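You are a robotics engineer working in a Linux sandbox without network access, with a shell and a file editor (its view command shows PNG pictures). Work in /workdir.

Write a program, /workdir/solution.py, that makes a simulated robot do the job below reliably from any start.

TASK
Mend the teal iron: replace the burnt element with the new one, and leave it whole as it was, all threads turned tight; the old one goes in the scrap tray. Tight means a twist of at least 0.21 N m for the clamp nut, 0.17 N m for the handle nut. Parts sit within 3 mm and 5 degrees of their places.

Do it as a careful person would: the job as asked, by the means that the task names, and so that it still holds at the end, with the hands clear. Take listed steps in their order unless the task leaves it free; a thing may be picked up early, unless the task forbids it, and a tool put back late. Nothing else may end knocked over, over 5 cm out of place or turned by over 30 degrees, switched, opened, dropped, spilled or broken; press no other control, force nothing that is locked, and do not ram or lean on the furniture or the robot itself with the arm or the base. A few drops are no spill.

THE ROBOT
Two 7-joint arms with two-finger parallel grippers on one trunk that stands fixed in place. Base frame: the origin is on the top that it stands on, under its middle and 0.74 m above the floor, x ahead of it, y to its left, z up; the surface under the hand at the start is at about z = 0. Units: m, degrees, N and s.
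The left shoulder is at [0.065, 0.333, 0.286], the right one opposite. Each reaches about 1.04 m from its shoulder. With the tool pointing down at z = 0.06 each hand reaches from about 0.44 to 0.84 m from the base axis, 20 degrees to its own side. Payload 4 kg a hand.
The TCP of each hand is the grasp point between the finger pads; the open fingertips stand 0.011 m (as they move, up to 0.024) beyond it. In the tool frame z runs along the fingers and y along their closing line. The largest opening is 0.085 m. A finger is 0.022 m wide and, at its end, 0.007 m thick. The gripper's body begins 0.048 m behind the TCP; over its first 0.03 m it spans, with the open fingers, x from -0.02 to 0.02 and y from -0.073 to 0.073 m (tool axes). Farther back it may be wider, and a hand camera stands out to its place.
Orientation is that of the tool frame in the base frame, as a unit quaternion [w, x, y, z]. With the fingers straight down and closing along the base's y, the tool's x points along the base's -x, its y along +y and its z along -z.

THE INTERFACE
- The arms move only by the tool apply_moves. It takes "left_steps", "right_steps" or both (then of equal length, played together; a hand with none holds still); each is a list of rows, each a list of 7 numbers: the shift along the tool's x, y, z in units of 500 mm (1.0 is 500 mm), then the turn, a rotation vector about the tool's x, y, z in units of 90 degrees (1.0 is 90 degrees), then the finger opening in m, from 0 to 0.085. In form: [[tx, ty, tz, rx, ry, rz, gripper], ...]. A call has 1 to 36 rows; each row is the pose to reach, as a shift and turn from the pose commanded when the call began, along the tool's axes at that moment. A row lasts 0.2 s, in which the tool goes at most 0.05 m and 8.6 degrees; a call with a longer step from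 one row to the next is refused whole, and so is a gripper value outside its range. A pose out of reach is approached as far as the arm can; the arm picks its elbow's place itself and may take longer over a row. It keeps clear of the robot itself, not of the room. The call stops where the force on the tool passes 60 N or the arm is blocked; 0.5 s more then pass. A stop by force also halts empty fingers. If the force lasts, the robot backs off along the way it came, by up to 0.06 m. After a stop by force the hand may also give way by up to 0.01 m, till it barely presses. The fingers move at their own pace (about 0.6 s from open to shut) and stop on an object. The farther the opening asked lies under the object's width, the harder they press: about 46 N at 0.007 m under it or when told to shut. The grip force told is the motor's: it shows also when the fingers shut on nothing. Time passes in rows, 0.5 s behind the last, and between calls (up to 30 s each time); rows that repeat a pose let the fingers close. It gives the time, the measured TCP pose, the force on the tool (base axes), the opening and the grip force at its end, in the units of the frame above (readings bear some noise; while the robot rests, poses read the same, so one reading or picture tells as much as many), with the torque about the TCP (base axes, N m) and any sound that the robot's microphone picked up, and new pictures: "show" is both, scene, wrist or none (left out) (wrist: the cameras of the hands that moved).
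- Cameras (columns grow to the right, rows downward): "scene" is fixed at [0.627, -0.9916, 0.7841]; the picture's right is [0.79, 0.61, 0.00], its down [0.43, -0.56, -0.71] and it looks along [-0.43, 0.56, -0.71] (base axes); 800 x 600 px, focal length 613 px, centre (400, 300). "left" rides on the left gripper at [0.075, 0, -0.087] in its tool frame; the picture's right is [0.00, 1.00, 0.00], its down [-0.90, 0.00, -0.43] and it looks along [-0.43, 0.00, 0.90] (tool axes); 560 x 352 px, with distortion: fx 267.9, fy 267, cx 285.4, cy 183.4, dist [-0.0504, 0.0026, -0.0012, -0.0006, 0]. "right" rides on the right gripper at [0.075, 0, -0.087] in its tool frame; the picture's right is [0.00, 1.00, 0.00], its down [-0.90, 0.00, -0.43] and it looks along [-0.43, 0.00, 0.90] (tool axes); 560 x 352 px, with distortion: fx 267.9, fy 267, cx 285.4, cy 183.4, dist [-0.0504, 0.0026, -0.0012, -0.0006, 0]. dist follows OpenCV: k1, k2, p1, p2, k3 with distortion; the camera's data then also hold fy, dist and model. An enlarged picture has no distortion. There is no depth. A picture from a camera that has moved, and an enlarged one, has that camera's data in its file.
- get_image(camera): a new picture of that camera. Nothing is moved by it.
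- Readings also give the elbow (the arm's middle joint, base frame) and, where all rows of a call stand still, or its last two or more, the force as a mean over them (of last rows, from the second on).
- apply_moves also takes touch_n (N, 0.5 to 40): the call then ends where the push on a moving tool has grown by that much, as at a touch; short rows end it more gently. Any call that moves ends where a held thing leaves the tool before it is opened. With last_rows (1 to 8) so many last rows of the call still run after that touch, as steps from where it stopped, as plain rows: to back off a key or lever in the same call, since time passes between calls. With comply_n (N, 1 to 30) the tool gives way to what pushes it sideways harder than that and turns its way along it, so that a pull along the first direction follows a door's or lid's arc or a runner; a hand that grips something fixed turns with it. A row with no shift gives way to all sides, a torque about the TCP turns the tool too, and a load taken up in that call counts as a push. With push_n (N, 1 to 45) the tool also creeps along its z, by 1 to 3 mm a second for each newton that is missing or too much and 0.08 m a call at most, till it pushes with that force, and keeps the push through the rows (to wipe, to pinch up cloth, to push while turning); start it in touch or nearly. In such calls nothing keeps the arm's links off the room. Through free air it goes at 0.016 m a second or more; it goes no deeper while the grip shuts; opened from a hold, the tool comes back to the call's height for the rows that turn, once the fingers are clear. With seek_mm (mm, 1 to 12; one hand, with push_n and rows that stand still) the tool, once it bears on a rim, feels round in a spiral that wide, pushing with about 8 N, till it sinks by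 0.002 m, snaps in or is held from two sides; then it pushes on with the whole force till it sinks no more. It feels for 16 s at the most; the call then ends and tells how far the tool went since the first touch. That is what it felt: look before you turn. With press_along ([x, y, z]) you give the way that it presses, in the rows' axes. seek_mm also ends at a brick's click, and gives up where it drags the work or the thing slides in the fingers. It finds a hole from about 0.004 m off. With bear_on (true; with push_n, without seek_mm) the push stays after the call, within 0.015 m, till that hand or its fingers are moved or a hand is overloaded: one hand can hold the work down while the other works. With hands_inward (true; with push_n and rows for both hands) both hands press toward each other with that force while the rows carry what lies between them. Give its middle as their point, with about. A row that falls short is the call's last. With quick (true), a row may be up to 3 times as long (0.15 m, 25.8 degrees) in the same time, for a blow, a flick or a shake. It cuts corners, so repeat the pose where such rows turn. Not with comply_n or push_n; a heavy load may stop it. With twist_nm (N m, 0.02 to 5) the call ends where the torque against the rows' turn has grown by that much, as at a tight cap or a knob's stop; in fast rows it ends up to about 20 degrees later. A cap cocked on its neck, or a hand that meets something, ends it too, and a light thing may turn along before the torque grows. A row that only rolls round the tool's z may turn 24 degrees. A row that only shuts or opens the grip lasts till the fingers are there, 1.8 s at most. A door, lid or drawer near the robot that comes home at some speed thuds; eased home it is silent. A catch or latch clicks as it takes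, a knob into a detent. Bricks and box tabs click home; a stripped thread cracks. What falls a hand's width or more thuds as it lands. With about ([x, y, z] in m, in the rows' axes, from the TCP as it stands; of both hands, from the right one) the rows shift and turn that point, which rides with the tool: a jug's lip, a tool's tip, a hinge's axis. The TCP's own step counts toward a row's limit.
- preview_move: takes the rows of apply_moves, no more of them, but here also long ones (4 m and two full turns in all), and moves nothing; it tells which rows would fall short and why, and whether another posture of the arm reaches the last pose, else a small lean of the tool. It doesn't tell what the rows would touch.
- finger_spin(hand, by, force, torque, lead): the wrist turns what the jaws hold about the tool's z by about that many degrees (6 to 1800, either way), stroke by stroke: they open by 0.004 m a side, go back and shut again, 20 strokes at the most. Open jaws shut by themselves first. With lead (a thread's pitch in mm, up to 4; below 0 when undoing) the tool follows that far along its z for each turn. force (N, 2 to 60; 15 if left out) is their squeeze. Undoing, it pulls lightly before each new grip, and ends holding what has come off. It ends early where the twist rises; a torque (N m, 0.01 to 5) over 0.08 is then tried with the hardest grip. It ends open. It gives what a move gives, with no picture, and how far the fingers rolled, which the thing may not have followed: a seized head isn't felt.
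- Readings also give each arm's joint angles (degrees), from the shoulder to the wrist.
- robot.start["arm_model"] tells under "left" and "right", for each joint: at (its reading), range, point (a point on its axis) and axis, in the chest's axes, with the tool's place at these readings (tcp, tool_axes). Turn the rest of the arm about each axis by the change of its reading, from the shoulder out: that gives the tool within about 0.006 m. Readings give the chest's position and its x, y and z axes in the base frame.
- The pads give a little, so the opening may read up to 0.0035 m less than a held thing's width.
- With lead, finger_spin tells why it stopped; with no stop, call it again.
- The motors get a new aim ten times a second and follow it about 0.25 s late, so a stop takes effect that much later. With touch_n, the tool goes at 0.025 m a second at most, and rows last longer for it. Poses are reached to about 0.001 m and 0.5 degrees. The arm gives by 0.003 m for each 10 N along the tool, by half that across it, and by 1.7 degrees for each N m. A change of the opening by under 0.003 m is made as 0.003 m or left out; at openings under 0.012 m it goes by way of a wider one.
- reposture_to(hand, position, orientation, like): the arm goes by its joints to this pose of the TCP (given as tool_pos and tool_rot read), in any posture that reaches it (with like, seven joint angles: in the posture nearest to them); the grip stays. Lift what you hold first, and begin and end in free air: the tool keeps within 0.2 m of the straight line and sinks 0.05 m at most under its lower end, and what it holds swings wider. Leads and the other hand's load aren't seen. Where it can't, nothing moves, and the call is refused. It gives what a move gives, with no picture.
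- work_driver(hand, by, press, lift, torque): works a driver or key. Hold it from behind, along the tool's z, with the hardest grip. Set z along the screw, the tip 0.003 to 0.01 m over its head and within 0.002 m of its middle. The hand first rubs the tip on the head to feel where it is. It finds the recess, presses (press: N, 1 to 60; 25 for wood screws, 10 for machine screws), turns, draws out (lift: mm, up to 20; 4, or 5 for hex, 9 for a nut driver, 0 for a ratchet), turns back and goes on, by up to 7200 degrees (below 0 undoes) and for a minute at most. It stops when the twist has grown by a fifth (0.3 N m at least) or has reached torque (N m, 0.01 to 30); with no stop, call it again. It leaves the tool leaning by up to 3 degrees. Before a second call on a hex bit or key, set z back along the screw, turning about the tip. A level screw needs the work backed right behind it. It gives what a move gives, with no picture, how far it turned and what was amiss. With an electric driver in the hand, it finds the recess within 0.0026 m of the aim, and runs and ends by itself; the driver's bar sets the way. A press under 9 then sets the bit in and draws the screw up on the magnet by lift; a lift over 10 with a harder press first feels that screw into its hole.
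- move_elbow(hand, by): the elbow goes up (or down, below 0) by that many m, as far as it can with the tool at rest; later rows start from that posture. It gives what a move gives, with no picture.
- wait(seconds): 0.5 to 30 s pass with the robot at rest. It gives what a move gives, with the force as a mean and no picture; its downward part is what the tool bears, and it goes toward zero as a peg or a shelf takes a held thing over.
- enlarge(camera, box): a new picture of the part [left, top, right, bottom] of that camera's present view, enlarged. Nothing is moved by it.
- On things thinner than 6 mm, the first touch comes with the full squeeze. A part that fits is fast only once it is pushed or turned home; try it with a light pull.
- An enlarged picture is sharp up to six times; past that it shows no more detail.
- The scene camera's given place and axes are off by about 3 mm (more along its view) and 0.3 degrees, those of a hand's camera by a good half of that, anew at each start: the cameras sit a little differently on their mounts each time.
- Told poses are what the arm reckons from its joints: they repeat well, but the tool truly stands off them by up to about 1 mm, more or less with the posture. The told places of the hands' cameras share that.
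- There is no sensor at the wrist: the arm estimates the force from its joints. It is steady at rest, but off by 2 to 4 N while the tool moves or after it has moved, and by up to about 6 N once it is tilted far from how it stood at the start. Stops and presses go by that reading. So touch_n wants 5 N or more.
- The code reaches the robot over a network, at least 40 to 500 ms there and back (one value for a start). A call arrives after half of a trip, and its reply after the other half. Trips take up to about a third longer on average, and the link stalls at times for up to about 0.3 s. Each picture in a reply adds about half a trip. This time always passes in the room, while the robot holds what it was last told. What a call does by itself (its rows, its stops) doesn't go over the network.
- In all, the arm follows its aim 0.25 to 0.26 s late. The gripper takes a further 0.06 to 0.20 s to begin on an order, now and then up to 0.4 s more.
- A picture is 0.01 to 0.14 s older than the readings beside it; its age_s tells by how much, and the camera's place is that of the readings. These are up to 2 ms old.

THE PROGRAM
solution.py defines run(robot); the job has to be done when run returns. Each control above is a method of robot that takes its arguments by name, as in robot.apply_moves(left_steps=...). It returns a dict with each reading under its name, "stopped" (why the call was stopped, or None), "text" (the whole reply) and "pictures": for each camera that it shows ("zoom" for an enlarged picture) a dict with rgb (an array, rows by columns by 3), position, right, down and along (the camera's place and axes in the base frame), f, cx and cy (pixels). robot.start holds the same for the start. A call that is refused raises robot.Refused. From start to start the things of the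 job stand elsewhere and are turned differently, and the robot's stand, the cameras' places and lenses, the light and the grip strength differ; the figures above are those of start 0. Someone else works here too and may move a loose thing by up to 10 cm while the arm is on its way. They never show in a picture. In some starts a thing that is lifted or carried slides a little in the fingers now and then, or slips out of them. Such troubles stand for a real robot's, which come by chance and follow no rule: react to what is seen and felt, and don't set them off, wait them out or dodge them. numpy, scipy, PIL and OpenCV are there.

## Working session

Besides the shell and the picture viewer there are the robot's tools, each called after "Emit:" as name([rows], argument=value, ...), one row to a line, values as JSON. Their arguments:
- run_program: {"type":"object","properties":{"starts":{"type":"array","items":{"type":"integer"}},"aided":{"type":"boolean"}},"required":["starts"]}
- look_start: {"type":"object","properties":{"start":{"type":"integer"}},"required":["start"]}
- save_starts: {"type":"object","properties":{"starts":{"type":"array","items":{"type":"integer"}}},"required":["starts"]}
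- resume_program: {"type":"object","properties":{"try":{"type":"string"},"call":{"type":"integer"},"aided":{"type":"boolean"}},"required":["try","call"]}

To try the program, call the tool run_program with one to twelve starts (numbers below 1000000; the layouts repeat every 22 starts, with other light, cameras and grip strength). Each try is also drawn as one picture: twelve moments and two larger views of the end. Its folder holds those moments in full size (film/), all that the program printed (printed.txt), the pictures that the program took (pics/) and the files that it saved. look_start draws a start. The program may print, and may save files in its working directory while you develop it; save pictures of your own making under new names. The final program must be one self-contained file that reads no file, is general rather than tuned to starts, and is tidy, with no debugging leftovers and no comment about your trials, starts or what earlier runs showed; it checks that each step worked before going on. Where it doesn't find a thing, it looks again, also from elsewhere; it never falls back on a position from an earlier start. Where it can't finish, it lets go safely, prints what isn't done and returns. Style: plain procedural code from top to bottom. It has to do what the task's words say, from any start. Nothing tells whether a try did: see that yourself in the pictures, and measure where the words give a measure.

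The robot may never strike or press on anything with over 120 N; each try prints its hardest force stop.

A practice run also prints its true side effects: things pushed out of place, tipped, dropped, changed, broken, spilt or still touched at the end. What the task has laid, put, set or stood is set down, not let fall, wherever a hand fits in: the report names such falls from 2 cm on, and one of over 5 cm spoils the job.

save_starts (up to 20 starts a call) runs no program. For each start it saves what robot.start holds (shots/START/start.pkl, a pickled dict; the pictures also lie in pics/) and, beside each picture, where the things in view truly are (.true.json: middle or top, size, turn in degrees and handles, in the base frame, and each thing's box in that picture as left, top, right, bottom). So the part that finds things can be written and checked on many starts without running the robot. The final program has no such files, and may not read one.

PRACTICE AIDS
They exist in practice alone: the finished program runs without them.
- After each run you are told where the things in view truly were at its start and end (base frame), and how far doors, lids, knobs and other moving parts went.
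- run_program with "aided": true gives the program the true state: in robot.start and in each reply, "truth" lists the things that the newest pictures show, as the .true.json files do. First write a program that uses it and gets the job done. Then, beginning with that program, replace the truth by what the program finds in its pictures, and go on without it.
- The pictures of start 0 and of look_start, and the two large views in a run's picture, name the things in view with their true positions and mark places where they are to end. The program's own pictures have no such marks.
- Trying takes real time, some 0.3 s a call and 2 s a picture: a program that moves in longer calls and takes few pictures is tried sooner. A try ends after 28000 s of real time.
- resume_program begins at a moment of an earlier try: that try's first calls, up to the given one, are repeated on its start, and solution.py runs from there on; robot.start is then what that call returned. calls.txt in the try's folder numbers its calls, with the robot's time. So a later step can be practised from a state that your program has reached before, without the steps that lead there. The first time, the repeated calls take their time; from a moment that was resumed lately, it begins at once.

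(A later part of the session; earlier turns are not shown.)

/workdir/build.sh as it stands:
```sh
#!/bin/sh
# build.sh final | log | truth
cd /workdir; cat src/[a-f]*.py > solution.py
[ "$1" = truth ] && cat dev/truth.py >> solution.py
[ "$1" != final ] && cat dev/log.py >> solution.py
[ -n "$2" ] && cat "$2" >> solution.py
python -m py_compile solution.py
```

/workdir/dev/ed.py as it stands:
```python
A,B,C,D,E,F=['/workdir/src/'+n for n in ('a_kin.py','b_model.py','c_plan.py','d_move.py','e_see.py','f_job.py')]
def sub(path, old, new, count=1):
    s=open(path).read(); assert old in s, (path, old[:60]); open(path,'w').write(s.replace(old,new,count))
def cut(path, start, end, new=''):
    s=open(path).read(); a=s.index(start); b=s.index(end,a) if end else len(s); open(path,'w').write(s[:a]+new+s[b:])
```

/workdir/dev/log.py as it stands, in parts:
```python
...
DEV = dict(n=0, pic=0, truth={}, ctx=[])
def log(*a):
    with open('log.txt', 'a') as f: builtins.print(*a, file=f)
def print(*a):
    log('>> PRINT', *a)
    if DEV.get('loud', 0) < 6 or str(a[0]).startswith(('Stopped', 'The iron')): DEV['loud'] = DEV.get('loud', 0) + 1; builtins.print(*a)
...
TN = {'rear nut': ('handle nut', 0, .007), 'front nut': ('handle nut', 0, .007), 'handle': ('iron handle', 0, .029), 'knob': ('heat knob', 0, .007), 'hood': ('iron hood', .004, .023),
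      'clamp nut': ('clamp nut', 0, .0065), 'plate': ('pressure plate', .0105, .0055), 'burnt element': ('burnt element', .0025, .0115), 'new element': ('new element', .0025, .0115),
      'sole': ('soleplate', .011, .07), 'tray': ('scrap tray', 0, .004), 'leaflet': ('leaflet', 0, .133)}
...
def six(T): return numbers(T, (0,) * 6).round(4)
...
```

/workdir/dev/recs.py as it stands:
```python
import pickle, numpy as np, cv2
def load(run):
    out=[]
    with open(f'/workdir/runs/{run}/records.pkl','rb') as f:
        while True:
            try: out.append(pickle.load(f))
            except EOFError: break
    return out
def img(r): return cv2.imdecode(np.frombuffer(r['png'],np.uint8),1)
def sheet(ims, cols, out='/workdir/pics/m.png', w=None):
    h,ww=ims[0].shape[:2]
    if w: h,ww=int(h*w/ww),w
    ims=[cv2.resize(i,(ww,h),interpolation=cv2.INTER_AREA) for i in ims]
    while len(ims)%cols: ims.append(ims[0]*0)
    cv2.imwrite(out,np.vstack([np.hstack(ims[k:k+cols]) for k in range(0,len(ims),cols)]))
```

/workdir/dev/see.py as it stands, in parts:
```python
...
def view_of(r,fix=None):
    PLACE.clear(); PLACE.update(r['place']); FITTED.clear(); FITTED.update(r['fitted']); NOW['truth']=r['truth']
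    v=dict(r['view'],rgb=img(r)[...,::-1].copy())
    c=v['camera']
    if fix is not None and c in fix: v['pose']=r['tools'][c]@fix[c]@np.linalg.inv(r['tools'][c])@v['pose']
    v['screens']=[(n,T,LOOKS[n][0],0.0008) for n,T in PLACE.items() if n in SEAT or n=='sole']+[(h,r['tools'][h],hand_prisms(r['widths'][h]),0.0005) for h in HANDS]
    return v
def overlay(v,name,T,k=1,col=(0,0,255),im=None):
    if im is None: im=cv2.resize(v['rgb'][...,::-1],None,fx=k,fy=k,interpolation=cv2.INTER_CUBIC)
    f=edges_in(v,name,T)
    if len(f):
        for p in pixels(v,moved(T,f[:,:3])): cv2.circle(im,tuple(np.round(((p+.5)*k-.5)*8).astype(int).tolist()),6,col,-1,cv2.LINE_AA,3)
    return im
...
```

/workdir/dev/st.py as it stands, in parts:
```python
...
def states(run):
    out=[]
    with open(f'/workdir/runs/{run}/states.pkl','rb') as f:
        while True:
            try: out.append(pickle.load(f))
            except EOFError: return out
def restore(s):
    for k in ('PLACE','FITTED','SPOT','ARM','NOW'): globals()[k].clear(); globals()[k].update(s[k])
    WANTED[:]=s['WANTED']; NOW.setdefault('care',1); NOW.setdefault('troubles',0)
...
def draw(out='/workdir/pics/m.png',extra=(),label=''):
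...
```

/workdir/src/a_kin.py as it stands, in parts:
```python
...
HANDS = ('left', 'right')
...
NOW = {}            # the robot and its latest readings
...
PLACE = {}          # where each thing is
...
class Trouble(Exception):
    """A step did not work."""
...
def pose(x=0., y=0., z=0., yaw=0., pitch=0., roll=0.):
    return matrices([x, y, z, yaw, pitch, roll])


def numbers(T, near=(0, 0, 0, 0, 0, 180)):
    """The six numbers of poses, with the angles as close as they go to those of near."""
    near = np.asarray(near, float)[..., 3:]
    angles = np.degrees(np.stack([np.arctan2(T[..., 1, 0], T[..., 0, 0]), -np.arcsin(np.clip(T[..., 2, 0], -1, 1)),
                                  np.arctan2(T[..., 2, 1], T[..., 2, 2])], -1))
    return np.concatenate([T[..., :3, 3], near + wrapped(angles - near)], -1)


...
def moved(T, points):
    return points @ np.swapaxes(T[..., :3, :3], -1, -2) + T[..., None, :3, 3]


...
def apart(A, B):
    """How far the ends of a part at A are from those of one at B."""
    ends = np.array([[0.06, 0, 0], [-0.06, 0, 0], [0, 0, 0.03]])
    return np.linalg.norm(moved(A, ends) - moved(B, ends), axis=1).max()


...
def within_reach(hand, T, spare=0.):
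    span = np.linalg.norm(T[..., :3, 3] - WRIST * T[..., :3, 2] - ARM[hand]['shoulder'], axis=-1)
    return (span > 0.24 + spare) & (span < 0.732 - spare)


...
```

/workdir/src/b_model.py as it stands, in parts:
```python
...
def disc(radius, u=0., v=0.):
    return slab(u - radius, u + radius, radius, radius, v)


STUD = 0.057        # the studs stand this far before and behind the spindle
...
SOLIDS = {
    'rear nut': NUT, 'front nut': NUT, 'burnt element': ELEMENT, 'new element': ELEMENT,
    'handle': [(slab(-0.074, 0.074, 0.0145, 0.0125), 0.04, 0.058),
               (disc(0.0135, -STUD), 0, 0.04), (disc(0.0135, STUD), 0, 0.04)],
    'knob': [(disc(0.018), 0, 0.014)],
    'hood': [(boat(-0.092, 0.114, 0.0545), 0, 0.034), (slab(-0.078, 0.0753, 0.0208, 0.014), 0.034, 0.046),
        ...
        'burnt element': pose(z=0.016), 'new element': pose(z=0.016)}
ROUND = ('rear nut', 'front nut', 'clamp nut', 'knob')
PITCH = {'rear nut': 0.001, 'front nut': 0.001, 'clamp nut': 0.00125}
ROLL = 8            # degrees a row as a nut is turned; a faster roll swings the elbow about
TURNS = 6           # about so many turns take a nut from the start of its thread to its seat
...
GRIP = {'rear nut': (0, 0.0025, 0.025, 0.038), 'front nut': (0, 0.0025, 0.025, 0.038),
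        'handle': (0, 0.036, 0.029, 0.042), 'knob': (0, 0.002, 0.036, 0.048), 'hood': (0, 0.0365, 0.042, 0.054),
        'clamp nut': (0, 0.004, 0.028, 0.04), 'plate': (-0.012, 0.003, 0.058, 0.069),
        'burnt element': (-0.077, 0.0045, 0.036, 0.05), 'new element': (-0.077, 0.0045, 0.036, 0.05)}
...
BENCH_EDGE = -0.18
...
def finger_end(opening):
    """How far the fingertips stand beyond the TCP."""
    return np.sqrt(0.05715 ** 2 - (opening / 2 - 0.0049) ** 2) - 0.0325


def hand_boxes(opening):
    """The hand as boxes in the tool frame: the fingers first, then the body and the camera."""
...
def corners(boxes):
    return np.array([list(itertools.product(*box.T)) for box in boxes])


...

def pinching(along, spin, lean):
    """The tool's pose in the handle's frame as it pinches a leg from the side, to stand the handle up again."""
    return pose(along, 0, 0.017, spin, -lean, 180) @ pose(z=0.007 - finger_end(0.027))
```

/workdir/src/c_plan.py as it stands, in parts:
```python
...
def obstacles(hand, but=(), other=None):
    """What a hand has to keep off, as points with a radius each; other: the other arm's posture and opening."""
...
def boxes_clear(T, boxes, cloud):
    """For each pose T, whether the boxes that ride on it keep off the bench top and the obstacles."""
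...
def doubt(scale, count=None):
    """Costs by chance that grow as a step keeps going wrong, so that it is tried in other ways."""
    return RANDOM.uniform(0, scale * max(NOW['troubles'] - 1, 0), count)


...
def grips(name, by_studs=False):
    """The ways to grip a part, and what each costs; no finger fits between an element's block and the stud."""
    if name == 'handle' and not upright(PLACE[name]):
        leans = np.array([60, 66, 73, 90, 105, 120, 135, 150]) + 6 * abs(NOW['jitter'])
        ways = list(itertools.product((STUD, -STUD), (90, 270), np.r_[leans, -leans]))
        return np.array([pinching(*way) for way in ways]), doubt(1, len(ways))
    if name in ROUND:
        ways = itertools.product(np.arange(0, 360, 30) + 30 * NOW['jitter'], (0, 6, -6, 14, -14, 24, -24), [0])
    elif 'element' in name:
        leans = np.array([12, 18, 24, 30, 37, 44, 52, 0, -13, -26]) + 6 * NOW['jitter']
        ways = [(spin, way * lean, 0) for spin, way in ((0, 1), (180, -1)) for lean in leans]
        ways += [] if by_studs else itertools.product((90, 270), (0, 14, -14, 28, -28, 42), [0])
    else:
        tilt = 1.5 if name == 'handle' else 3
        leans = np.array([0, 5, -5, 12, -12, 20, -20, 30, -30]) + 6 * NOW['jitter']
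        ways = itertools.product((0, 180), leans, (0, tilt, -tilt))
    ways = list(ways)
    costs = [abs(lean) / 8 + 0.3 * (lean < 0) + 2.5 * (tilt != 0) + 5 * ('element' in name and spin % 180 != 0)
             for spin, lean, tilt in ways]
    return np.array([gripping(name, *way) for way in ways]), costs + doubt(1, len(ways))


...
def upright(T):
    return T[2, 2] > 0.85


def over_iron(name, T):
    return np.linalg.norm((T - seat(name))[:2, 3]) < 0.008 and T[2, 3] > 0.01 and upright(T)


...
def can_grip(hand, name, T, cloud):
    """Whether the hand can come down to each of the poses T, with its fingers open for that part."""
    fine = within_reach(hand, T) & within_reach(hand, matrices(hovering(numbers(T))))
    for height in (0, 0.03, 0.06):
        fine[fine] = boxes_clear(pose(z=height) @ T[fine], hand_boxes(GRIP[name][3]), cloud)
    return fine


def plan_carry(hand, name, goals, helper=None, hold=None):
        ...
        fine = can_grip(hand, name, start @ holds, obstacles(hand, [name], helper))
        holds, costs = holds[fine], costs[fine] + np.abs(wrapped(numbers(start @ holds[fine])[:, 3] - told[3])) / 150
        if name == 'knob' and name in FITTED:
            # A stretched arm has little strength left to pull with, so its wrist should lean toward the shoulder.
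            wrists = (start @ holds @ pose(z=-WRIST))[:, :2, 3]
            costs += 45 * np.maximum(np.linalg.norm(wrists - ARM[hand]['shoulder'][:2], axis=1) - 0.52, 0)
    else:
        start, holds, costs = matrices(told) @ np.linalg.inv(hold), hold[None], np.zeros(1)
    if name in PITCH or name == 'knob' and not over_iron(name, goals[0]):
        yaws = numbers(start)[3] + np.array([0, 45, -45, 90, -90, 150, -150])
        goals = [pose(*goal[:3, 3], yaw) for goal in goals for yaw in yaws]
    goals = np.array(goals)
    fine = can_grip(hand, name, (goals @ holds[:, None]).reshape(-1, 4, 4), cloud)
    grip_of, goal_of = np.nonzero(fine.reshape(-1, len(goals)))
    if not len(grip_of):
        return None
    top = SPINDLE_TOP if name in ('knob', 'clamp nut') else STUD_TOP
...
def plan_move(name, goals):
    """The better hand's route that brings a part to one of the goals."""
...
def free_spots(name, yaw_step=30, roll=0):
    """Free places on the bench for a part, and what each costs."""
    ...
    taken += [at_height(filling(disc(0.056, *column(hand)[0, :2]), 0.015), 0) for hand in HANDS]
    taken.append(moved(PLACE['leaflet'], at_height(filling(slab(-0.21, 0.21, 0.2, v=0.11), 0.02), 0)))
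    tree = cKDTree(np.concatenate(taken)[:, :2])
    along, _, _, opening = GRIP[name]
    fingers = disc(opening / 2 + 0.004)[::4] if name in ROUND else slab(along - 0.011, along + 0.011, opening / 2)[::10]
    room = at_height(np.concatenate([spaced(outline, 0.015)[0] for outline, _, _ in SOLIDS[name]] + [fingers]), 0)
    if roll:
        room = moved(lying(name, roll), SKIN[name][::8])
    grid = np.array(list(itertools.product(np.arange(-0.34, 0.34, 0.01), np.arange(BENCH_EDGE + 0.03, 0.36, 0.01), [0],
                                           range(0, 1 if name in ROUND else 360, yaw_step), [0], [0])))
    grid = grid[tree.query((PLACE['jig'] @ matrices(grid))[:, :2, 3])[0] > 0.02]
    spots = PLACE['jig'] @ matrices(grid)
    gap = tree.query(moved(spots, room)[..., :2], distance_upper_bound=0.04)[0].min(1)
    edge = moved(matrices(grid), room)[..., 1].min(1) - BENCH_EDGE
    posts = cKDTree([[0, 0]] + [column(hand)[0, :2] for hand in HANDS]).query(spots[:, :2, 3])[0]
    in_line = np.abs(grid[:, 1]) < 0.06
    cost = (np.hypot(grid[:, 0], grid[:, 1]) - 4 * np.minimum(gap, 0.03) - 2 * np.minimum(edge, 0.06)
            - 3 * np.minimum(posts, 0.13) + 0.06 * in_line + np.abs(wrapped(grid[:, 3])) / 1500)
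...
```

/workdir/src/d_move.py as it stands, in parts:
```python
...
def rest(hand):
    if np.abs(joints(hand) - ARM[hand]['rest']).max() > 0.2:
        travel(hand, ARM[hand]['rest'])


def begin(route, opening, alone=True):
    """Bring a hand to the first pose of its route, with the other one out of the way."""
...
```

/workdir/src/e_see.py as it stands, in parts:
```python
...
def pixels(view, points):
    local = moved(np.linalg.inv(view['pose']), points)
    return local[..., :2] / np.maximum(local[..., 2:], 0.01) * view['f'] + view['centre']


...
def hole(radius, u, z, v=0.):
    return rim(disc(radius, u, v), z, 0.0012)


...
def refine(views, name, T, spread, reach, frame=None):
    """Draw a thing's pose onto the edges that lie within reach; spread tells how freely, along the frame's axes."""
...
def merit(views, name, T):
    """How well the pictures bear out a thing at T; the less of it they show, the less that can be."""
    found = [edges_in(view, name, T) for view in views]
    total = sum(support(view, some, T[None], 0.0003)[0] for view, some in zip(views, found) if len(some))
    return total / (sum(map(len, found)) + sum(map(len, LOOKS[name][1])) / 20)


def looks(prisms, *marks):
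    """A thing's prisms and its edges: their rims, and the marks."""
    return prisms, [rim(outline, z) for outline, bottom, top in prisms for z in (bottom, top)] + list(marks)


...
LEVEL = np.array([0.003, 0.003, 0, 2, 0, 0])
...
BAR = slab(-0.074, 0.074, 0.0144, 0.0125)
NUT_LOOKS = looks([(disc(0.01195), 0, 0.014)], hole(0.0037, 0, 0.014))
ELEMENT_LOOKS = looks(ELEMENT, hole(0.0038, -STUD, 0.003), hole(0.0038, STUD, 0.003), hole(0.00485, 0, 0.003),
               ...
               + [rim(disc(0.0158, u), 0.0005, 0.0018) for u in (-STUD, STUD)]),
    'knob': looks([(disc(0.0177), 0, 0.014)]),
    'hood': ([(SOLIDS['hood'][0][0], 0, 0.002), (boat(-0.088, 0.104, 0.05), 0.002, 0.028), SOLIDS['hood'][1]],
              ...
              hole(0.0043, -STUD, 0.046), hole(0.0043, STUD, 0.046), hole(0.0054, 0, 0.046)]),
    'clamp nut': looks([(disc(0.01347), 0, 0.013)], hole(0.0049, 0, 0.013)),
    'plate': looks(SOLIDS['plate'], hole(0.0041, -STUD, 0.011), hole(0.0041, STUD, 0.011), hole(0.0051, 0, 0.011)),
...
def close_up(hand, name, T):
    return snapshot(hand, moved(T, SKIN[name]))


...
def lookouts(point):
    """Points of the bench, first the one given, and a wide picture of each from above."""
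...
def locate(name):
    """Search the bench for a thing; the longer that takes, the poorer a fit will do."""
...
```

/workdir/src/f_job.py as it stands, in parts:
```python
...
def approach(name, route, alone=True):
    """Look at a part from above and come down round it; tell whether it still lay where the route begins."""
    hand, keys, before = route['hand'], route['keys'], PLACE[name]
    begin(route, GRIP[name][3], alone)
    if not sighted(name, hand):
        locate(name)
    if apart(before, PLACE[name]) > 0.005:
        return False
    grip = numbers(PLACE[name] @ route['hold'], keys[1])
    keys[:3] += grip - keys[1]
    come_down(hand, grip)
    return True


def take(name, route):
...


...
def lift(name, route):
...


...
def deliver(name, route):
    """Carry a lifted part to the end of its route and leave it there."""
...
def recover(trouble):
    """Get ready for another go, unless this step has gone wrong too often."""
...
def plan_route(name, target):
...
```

```bash
cd /workdir && cp -r src /tmp/src_before_round && cat > /tmp/e1.py <<'E'
exec(open('/workdir/dev/ed.py').read())
cut(B,'def pinching(',None,'''def pinching(name, along, spin, lean):
    """The tool's pose in a part's frame as it pinches it from the side, to stand it up again.

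    The handle is taken by a leg; on a round part the fingertips stay just off the bench, whichever way it lies."""
    if name == 'handle':
        return pose(along, 0, 0.017, spin, -lean, 180) @ pose(z=0.007 - finger_end(0.027))
    width, height = GRIP[name][2], SOLIDS[name][0][2]
    off_end, off_side = 0.002 + 0.011 * np.abs([np.sin(np.radians(lean)), np.cos(np.radians(lean))])
    return (pose(z=off_end if abs(lean) < 90 else height - off_end, yaw=spin)
            @ pose(np.copysign(width / 2 - off_side, lean), pitch=-lean, roll=180) @ pose(z=-finger_end(width)))
''')
sub(C,'''    if name == 'handle' and not upright(PLACE[name]):
        leans = np.array([60, 66, 73, 90, 105, 120, 135, 150]) + 6 * abs(NOW['jitter'])
        ways = list(itertools.product((STUD, -STUD), (90, 270), np.r_[leans, -leans]))
        return np.array([pinching(*way) for way in ways]), doubt(1, len(ways))
''','''    if name in TUMBLING and not upright(PLACE[name]):
        leans = [45, 37, 53, 28, 62, 135, 143, 127] if name in ROUND else [60, 66, 73, 90, 105, 120, 135, 150]
        leans = np.add(leans, 6 * abs(NOW['jitter']))
        ways = list(itertools.product([0] if name in ROUND else (STUD, -STUD), (90, 270), np.r_[leans, -leans]))
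        costs = [abs(abs(lean) % 90 - 45) / 15 * (name in ROUND) for _, _, lean in ways]
        return np.array([pinching(name, *way) for way in ways]), costs + doubt(1, len(ways))
''')
sub(B,"ROUND = ('rear nut', 'front nut', 'clamp nut', 'knob')\n","ROUND = ('rear nut', 'front nut', 'clamp nut', 'knob')\nTUMBLING = (*ROUND, 'handle')     # the parts that can come to lie on their side\n")
sub(C,"    if name in PITCH or name == 'knob' and not over_iron(name, goals[0]):","    if upright(goals[0]) and (name in PITCH or name == 'knob' and not over_iron(name, goals[0])):")
sub(C,"""    grid = np.array(list(itertools.product(np.arange(-0.34, 0.34, 0.01), np.arange(BENCH_EDGE + 0.03, 0.36, 0.01), [0],
                                           range(0, 1 if name in ROUND else 360, yaw_step), [0], [0])))""",
"""    grid = np.array(list(itertools.product(np.arange(-0.34, 0.34, 0.01), np.arange(BENCH_EDGE + 0.03, 0.36, 0.01), [0],
                                           range(0, 360 if roll or name not in ROUND else 1, yaw_step), [0], [0])))""")
sub(F,'''    begin(route, GRIP[name][3], alone)
    if not sighted(name, hand):
        locate(name)
    if apart(before, PLACE[name]) > 0.005:
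        return False
''','''    begin(route, GRIP[name][3], alone)
    seen = sighted(name, hand)
    if alone and not seen:
        locate(name)
    if apart(before, PLACE[name]) > 0.005 or not (seen or alone):
        return False
    if not seen:
        begin(route, GRIP[name][3])
''')
E
python /tmp/e1.py && cat > dev/x_flip.py <<'E'

def experiment():
    global grips, sighted
    real_grips, real_sighted = grips, sighted
    def pinches(name, by_studs=False):
        T = PLACE[name]; PLACE[name] = pose(roll=90); r = real_grips(name); PLACE[name] = T; return r
    def gallery(name):
        DEV['ctx'].append(('gallery', name))
        for k, (spot, view) in zip(range(3), lookouts(PLACE[name][:3, 3] * [1, 1, 0])):
            close_up(view['camera'], name, PLACE[name]); log('@@ gallery', name, DEV['pic'], six(PLACE[name]), [t for t in NOW['truth'] if t['name'] == TN[name][0]])
        DEV['ctx'].pop()
    for name in ('rear nut', 'clamp nut', 'knob'):
        real_sighted(name, 'left') if 0 else None
        for roll in (90, 180):
            grips = pinches; sighted = lambda *a: True
            spots, cost = free_spots(name, 60, roll); order = np.argsort(cost)[::7][:60]
            route = None
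            for turn in range(6 if roll == 90 else 1):
                route = plan_move(name, list(spots[order]))
                if route: break
                PLACE[name] = PLACE[name] @ pose(yaw=30)
            log('route', name, roll, route and route['keys'].round(3))
            if not route: break
            assert approach(name, route); take(name, route); lift(name, route); deliver(name, route)
            grips, sighted = real_grips, real_sighted
            gallery(name)
    rest('left'); rest('right')
    recover(Trouble('TEST'))
E
python dev/mkresume.py 042_start58 attempt 'burnt element' 0 dev/x_flip.py; grep -n "^## .*attempt" runs/042_start58/log.txt
```

```text
[321]
resume at call 321
85:## [341] attempt rear nut
154:## [594] attempt front nut
176:## [622] attempt handle
195:## [652] attempt handle
217:## [710] attempt knob
250:## [772] attempt hood
329:## [1036] attempt clamp nut
352:## [1067] attempt plate
379:## [1109] attempt burnt element
403:## [1150] attempt new element
432:## [1212] attempt plate
462:## [1270] attempt clamp nut
544:## [1514] attempt hood
573:## [1562] attempt knob
607:## [1606] attempt handle
636:## [1647] attempt front nut
715:## [1888] attempt rear nut
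738:## [1923] attempt rear nut
772:## [2003] attempt rear nut
```

Emit:
resume_program(try="042_start58", call=321, aided=true)

```text
start 58: the program ran to its end; ended at 1335 s after 78 calls; force stops 0; side effects: none; picture: runs/043_start58/film.png
truly, at the start (base frame, m): new element middle [0.344, -0.024, 0.012], turned -153.0 degrees; iron hood middle [0.486, -0.275, 0.039], turned 135.0 degrees; iron handle middle [0.489, -0.278, 0.091], turned 135.0 degrees; heat knob middle [0.489, -0.278, 0.069], turned 135.0 degrees; handle nut middle [0.529, -0.318, 0.127], turned 135.0 degrees; handle nut middle [0.449, -0.238, 0.127], turned 135.0 degrees; scrap tray top [0.629, -0.431, 0.004], turned 126.0 degrees; leaflet middle [0.353, -0.568, 0.133], turned 146.0 degrees; soleplate middle [0.481, -0.27, 0.07], turned 135.0 degrees; scrap tray middle [0.629, -0.431, 0.011], turned 126.0 degrees; blue reel middle [0.261, 0.091, 0.021], turned -45.0 degrees; reel pin middle [0.205, -0.057, 0.044], turned -45.0 degrees; yellow reel middle [0.208, 0.038, 0.021], turned -45.0 degrees
truly, at the end (base frame, m): new element middle [0.344, -0.024, 0.012], turned -153.0 degrees; pressure plate middle [0.255, -0.172, 0.006], turned 135.0 degrees; iron hood middle [0.33, -0.345, 0.023], turned 135.0 degrees; iron handle middle [0.581, -0.186, 0.029], turned 135.0 degrees; clamp nut middle [0.193, -0.212, 0.014], turned -44.0 degrees; heat knob middle [0.405, -0.143, 0.018], turned -165.0 degrees; handle nut middle [0.506, -0.095, 0.013], turned -165.0 degrees; handle nut middle [0.481, -0.497, 0.007], turned 140.0 degrees; burnt element middle [0.487, -0.275, 0.028], turned 135.0 degrees; scrap tray top [0.629, -0.431, 0.004], turned 126.0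 degrees
Trying again, as TEST.
```

```bash
cd /workdir && grep -vE "^[0-9]+ \[" runs/043_start58/log.txt | cut -c1-330; cat > /tmp/v1.py <<'E'
exec(open('/workdir/dev/see.py').read())
R=load('043_start58'); ims=[img(r) for r in R if r['kind']=='gallery' and r['view']['f']>400]
sheet(ims,3)
E
python /tmp/v1.py
```

```text
route rear nut 90 [[  0.346  -0.152   0.17   45.064 -45.    180.   ]
 [  0.346  -0.152   0.027  45.064 -45.    180.   ]
 [  0.346  -0.152   0.086  45.064 -45.    180.   ]
 [  0.425  -0.113   0.08   75.064   0.    180.   ]
 [  0.504  -0.074   0.074 105.064  45.    180.   ]
 [  0.504  -0.074   0.027 105.064  45.    180.   ]
 [  0.504  -0.074   0.17  105.064  45.    180.   ]]
## [1109] approach rear nut
## [1132] lift rear nut
@@ check_hold rear nut #0 0s False scores [] [   0.5102   -0.0997    0.0587 -164.8044   -0.0548   90.0375] moved 205.6 err [-0.6  0.  -1.3] yaw 0.0 tilt 90
## [1141] lay_down rear nut left
@@ gallery rear nut 2 [   0.5107   -0.1003    0.0123 -164.9363    0.       90.    ] [{'name': 'handle nut', 'centre': [0.506, -0.095, 0.013], 'size': [0.025, 0.025, 0.014], 'yaw': -165.0, 'tilt': 90, 'foot_top_z': [-0.003, 0.028]}, {'name': 'handle nut', 'centre': [0.481, -0.497, 0.007], 'size': [0.025, 0.025, 0.014], 'yaw': 140
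@@ gallery rear nut 4 [   0.5107   -0.1003    0.0123 -164.9363    0.       90.    ] [{'name': 'handle nut', 'centre': [0.506, -0.095, 0.013], 'size': [0.025, 0.025, 0.014], 'yaw': -165.0, 'tilt': 90, 'foot_top_z': [-0.003, 0.028]}, {'name': 'handle nut', 'centre': [0.481, -0.497, 0.007], 'size': [0.025, 0.025, 0.014], 'yaw': 140
@@ gallery rear nut 6 [   0.5107   -0.1003    0.0123 -164.9363    0.       90.    ] [{'name': 'handle nut', 'centre': [0.506, -0.095, 0.013], 'size': [0.025, 0.025, 0.014], 'yaw': -165.0, 'tilt': 90, 'foot_top_z': [-0.003, 0.028]}, {'name': 'handle nut', 'centre': [0.481, -0.497, 0.007], 'size': [0.025, 0.025, 0.014], 'yaw': 140
route rear nut 180 None
route clamp nut 90 [[  0.417  -0.094   0.17   44.915 -45.    180.   ]
 [  0.417  -0.094   0.027  44.915 -45.    180.   ]
 [  0.417  -0.094   0.088  44.915 -45.    180.   ]
 [  0.314  -0.148   0.081  44.989   0.    180.   ]
 [  0.211  -0.202   0.074  45.064  45.    180.   ]
 [  0.211  -0.202   0.027  45.064  45.    180.   ]
 [  0.211  -0.202   0.17   45.064  45.    180.   ]]
## [1181] approach clamp nut
## [1205] lift clamp nut
@@ check_hold clamp nut #6 0s False scores [] [  0.1928  -0.2204   0.0611 134.919    0.0086  89.919 ] moved 276.5 
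## [1212] lay_down clamp nut left
@@ gallery clamp nut 8 [  0.1926  -0.2209   0.014  135.0637   0.      90.    ] [{'name': 'clamp nut', 'centre': [0.193, -0.212, 0.014], 'size': [0.028, 0.028, 0.013], 'yaw': -44.0, 'tilt': 90, 'foot_top_z': [-0.004, 0.031]}]
@@ gallery clamp nut 10 [  0.1926  -0.2209   0.014  135.0637   0.      90.    ] [{'name': 'clamp nut', 'centre': [0.193, -0.212, 0.014], 'size': [0.028, 0.028, 0.013], 'yaw': -44.0, 'tilt': 90, 'foot_top_z': [-0.004, 0.031]}]
@@ gallery clamp nut 12 [  0.1926  -0.2209   0.014  135.0637   0.      90.    ] [{'name': 'clamp nut', 'centre': [0.193, -0.212, 0.014], 'size': [0.028, 0.028, 0.013], 'yaw': -44.0, 'tilt': 90, 'foot_top_z': [-0.004, 0.031]}]
route clamp nut 180 None
route knob 90 [[  0.463  -0.437   0.17  -74.908  28.    180.   ]
 [  0.463  -0.437   0.028 -74.908  28.    180.   ]
 [  0.463  -0.437   0.201 -74.908  28.    180.   ]
 [  0.469  -0.272   0.189 -74.922 -17.    180.   ]
 [  0.397  -0.123   0.178 -74.936 -62.    180.   ]
 [  0.397  -0.123   0.023 -74.936 -62.    180.   ]
 [  0.397  -0.123   0.17  -74.936 -62.    180.   ]]
## [1258] approach knob
## [1278] lift knob
@@ check_hold knob #12 0s False scores [] [   0.4049   -0.1498    0.1738 -164.895     0.2131   90.0118] moved 349.5 err [ 0.1 -0.1 -0.2] yaw 0.0 tilt 90
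## [1291] lay_down knob right
@@ gallery knob 14 [   0.4046   -0.1499    0.018  -164.9363    0.       90.    ] [{'name': 'heat knob', 'centre': [0.405, -0.143, 0.018], 'size': [0.036, 0.036, 0.014], 'yaw': -165.0, 'tilt': 90, 'foot_top_z': [-0.007, 0.043]}]
@@ gallery knob 16 [   0.4046   -0.1499    0.018  -164.9363    0.       90.    ] [{'name': 'heat knob', 'centre': [0.405, -0.143, 0.018], 'size': [0.036, 0.036, 0.014], 'yaw': -165.0, 'tilt': 90, 'foot_top_z': [-0.007, 0.043]}]
@@ gallery knob 18 [   0.4046   -0.1499    0.018  -164.9363    0.       90.    ] [{'name': 'heat knob', 'centre': [0.405, -0.143, 0.018], 'size': [0.036, 0.036, 0.014], 'yaw': -165.0, 'tilt': 90, 'foot_top_z': [-0.007, 0.043]}]
route knob 180 None
>> PRINT Trying again, as TEST.
## [1334] free_hands
```

View /workdir/pics/m.png

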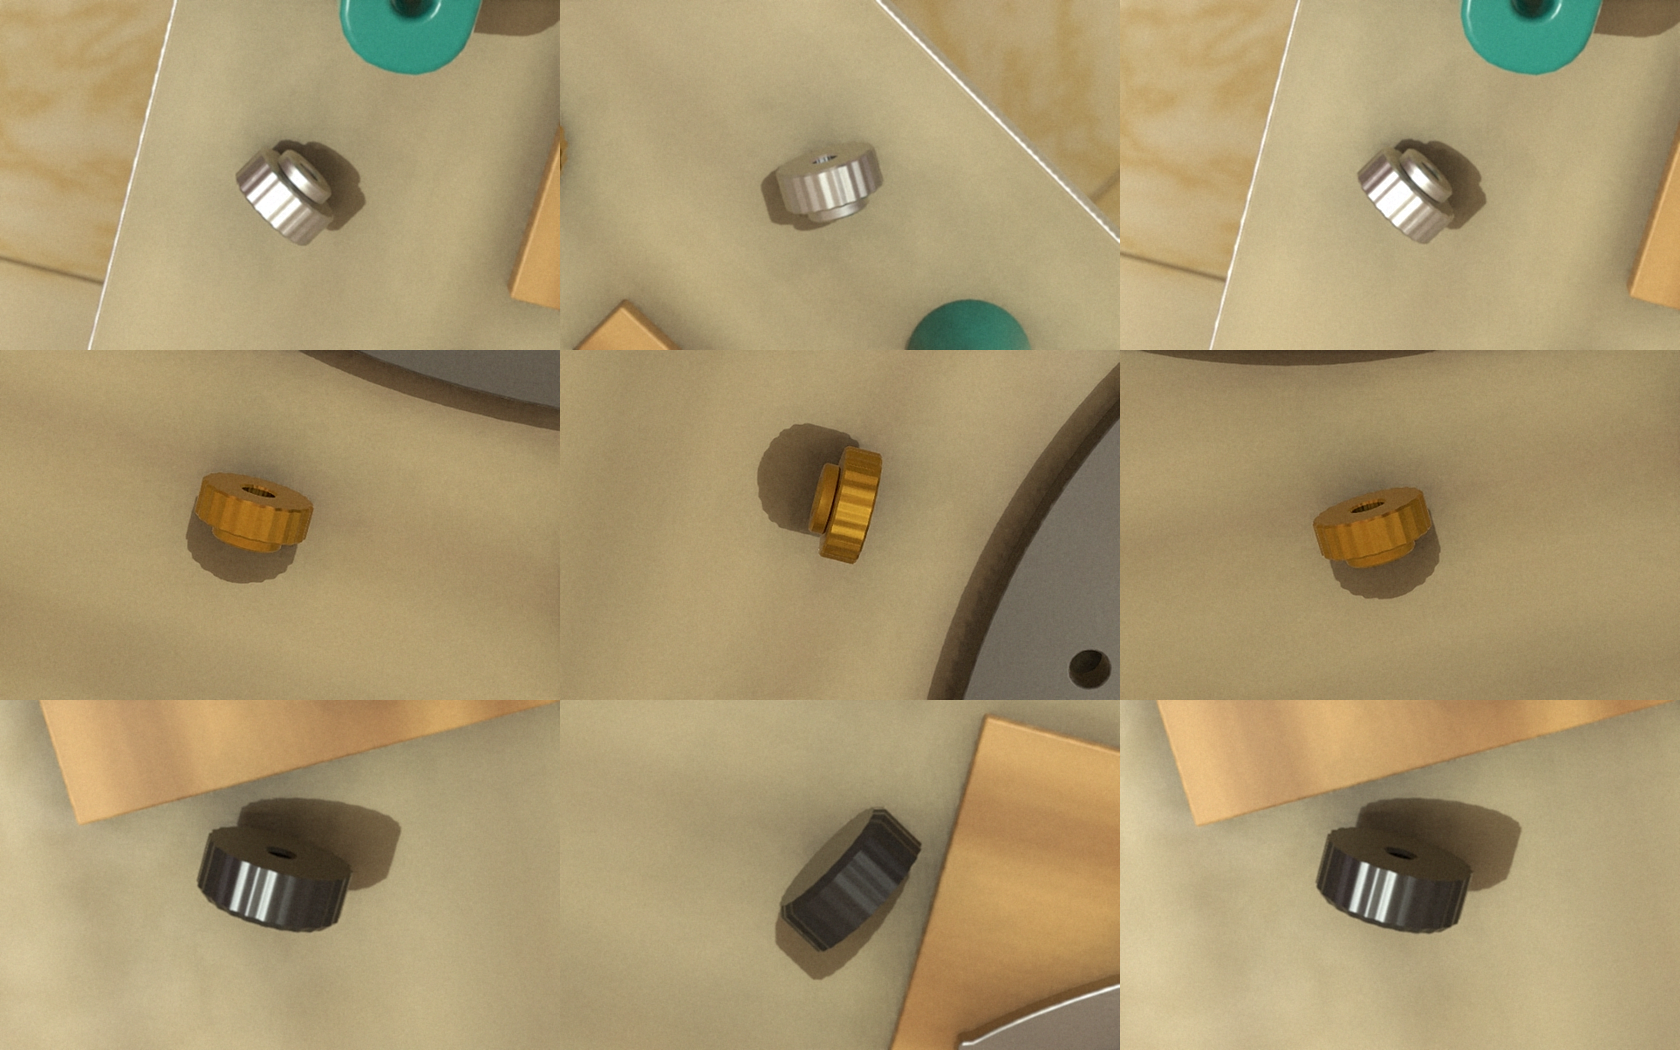

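```bash
cd /workdir && cat > /tmp/t1.py <<'E'
exec(open('/workdir/dev/st.py').read())
s=states('043_start58')[-1]; restore(s); draw()
for name in ('rear nut','clamp nut','knob'):
    holds,c=grips(name)
    for h in HANDS:
        T=PLACE[name]@holds; ok=can_grip(h,name,T,obstacles(h,[name]))
        print(name,h,numbers(T[ok])[:,3:5].round().tolist())
    t=time.time(); r=plan_route(name,'iron'); print('  route',time.time()-t, r and (r['hand'],r['keys'][[1,5]].round(3), numbers(r['goal'])))
E
python /tmp/t1.py
```

```text
rear nut left []
rear nut right []
  route 3.9459729194641113 None
clamp nut left []
clamp nut right []
  route 3.853964328765869 None
knob left []
knob right []
  route 3.698437452316284 None
```

View /workdir/pics/m.png

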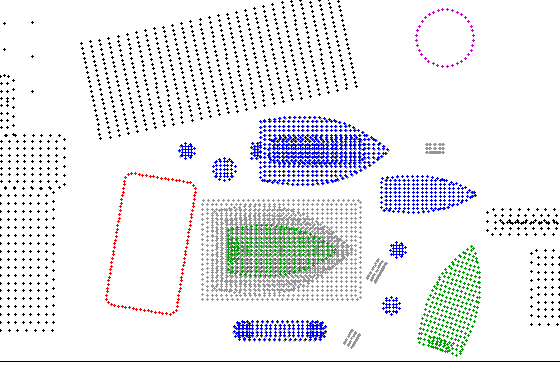

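```bash
cd /workdir && cat > /tmp/t1.py <<'E'
exec(open('/workdir/dev/st.py').read())
s=states('043_start58')[-1]; restore(s)
name='rear nut'; holds,c=grips(name); h='left'; print(PLACE[name])
T=PLACE[name]@holds; cloud=obstacles(h,[name])
for t,a,b in zip(T,within_reach(h,T),boxes_clear(T,hand_boxes(GRIP[name][3]),cloud)):
    if t[2,2]<0: print(numbers(t),a,b, moved(t,corners(hand_boxes(0.038)).reshape(-1,3))[:,2].min())
E
python /tmp/t1.py
```

```text
[[-0.836  0.483 -0.26   0.511]
 [-0.225  0.13   0.966 -0.1  ]
 [ 0.5    0.866  0.     0.012]
 [ 0.     0.     0.     1.   ]]
[  0.511  -0.073   0.025 -48.371 -37.761 140.768] True False -0.009279306605715784
[  0.51   -0.072   0.023 -41.371 -43.76  136.189] True False -0.009394116761869
[  0.512  -0.074   0.026 -54.291 -31.412 144.136] True False -0.009179503659605188
[  0.508  -0.071   0.021 -31.697 -49.876 129.116] True False -0.011642692476133962
[  0.512  -0.076   0.026 -60.048 -23.99  146.82 ] True False -0.009087569745936143
[   0.521   -0.111    0.025 -101.501   37.761  140.768] False False -0.009279306605715798
[   0.52    -0.112    0.023 -108.501   43.76   136.189] False False -0.010333127517244252
[  0.521  -0.109   0.026 -95.582  31.412 144.136] False False -0.009179503659605195
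[  0.511  -0.073   0.025 131.629  37.761 219.232] True False -0.009279306605715784
[  0.51   -0.072   0.023 138.629  43.76  223.811] True False -0.010333127517244176
[  0.512  -0.074   0.026 125.709  31.412 215.864] True False -0.009179503659605188
[  0.508  -0.071   0.021 148.303  49.876 230.884] True False -0.02836096215296368
[  0.512  -0.076   0.026 119.952  23.99  213.18 ] True False -0.009087569745936129
[  0.521  -0.111   0.025  78.499 -37.761 219.232] False False -0.009279306605715784
[  0.52   -0.112   0.023  71.499 -43.76  223.811] False False -0.009394116761869003
[  0.521  -0.109   0.026  84.418 -31.412 215.864] False False -0.009179503659605195
```

```bash
cd /workdir && cat > /tmp/t1.py <<'E'
exec(open('/workdir/dev/st.py').read())
s=states('043_start58')[-1]; restore(s)
for name in ('rear nut','clamp nut','knob'): PLACE[name]=PLACE[name]@pose(yaw=-30)
for name in ('rear nut','clamp nut','knob'):
    holds,c=grips(name)
    for h in HANDS:
        T=PLACE[name]@holds; ok=can_grip(h,name,T,obstacles(h,[name]))
        print(name,h,numbers(T[ok])[:,3:5].round().tolist())
    t=time.time(); r=plan_route(name,'iron'); print('  route',time.time()-t, r and (r['hand'],r['keys'][[1,5]].round(3), numbers(r['goal'])))
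E
python /tmp/t1.py
```

```text
rear nut left [[-75.0, -45.0], [-75.0, -53.0], [-75.0, -37.0], [-75.0, -62.0], [-75.0, -28.0], [105.0, 45.0], [105.0, 37.0], [105.0, 28.0]]
rear nut right [[-75.0, -45.0], [-75.0, -53.0], [-75.0, -37.0], [-75.0, -62.0], [-75.0, -28.0], [105.0, 45.0], [105.0, 37.0], [105.0, 28.0]]
  route 0.8139703273773193 ('right', array([[  0.504,  -0.074,   0.027, 105.064,  45.   , 180.   ],
       [  0.269,  -0.108,   0.027, 150.064, -45.   , 180.   ]]), array([   0.256,   -0.101,    0.   , -119.936,    0.   ,    0.   ]))
clamp nut left [[-135.0, -45.0], [-135.0, -53.0], [-135.0, -37.0], [-135.0, -28.0], [45.0, 45.0], [45.0, 37.0], [45.0, 28.0]]
clamp nut right [[-135.0, -45.0], [-135.0, -53.0], [-135.0, -37.0], [-135.0, -28.0], [45.0, 45.0], [45.0, 37.0], [45.0, 28.0]]
  route 0.9654855728149414 ('right', array([[  0.21 ,  -0.203,   0.028,  45.064,  37.   , 180.   ],
       [  0.469,  -0.058,   0.025,   0.064, -53.   , 180.   ]]), array([ 0.482, -0.058,  0.   , 90.064,  0.   ,  0.   ]))
knob left [[-75.0, -45.0], [-75.0, -53.0], [-75.0, -37.0], [-75.0, -62.0], [-75.0, -28.0], [105.0, 45.0], [105.0, 37.0], [105.0, 28.0]]
knob right [[-75.0, -45.0], [-75.0, -53.0], [-75.0, -37.0], [-75.0, -62.0], [-75.0, -28.0], [105.0, 45.0], [105.0, 37.0], [105.0, 28.0]]
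  route 0.7994062900543213 ('right', array([[  0.398,  -0.125,   0.026, -74.936, -45.   , 180.   ],
       [  0.306,  -0.119,   0.026, -29.936,  45.   , 180.   ]]), array([   0.299,   -0.115,    0.   , -119.936,    0.   ,    0.   ]))
```

```bash
cd /workdir && cat > /tmp/e2.py <<'E'
exec(open('/workdir/dev/ed.py').read())
sub(B,"off_end if abs(lean) < 90 else","off_end if abs(lean) <= 90 else")
sub(C,"""        leans = [45, 37, 53, 28, 62, 135, 143, 127] if name in ROUND else [60, 66, 73, 90, 105, 120, 135, 150]
        leans = np.add(leans, 6 * abs(NOW['jitter']))
""","""        leans = np.r_[[28, 37, 45, 53] * (name in ROUND), 60, 66, 73, 90, 105, 120, 135, 150] + 6 * abs(NOW['jitter'])
""")
sub(E,"NUT_LOOKS = looks([(disc(0.01195), 0, 0.014)], hole(0.0037, 0, 0.014))",
"NUT_LOOKS = looks([(disc(0.01195), 0.004, 0.014), (disc(0.0073), 0, 0.003)], hole(0.0037, 0, 0.014), hole(0.003, 0, 0))")
sub(E,"'knob': looks([(disc(0.0177), 0, 0.014)]),","'knob': looks([(disc(0.0177), 0, 0.014)], hole(0.0035, 0, 0)),")
sub(E,"'clamp nut': looks([(disc(0.01347), 0, 0.013)], hole(0.0049, 0, 0.013)),",
"'clamp nut': looks([(disc(0.01347), 0.005, 0.013), (disc(0.0088), 0, 0.003)],\n                       hole(0.0049, 0, 0.013), hole(0.004, 0, 0)),")
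E
python /tmp/e2.py; cat > /tmp/v1.py <<'E'
exec(open('/workdir/dev/see.py').read())
ims=[]
R=[r for r in load('043_start58') if r['kind']=='gallery' and r['view']['f']>400]
R2=load('042_start58')
for r in R+[R2[i] for i in (80,83,96)]:
    v=view_of(r); name=r['name']; T=PLACE[name]
    if r['kind']!='gallery': T=pose(0.394,-0.114,0.0125,178)@pose(roll=90)@pose(z=-0.007); T=max([T,pose(0.394,-0.114,0.0125,-2)@pose(roll=90)@pose(z=-0.007)],key=lambda T:merit([v],name,refine([v],name,T,LEVEL,0.002)))
    T=refine([v],name,T,LEVEL,0.002); print(name,merit([v],name,T),numbers(T))
    im=overlay(v,name,T,3); c=(pixels(v,moved(T,np.array([[0,0,0.007]])))[0]*3).astype(int)
    ims.append(im[max(c[1]-240,0):c[1]+240,c[0]-260:c[0]+260])
sheet(ims,3)
E
python /tmp/v1.py
```

```text
rear nut 0.18831332320440522 [   0.51   -0.1     0.01 -164.8     0.     90.  ]
rear nut 0.24829860282109004 [   0.51   -0.1     0.01 -164.3     0.     90.  ]
rear nut 0.21791852226228883 [   0.51   -0.1     0.01 -164.71    0.     90.  ]
clamp nut 0.1257621280104116 [  0.19  -0.22   0.01 135.47   0.    90.  ]
clamp nut 0.2882469812766236 [  0.19  -0.22   0.01 136.34   0.    90.  ]
clamp nut 0.16562672466642284 [  0.19  -0.22   0.01 135.45   0.    90.  ]
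knob 0.34206421916173674 [   0.41   -0.15    0.02 -164.33    0.     90.  ]
knob 0.4881628696316424 [   0.41   -0.15    0.02 -165.12    0.     90.  ]
knob 0.34119318593070896 [   0.41   -0.15    0.02 -164.54    0.     90.  ]
rear nut 0.4456802592612584 [ 0.39 -0.11  0.01 -0.88  0.   90.  ]
rear nut 0.3984563213967966 [ 0.39 -0.11  0.01 -2.29  0.   90.  ]
rear nut 0.3807085200005581 [ 0.39 -0.11  0.01 -2.26  0.   90.  ]
```

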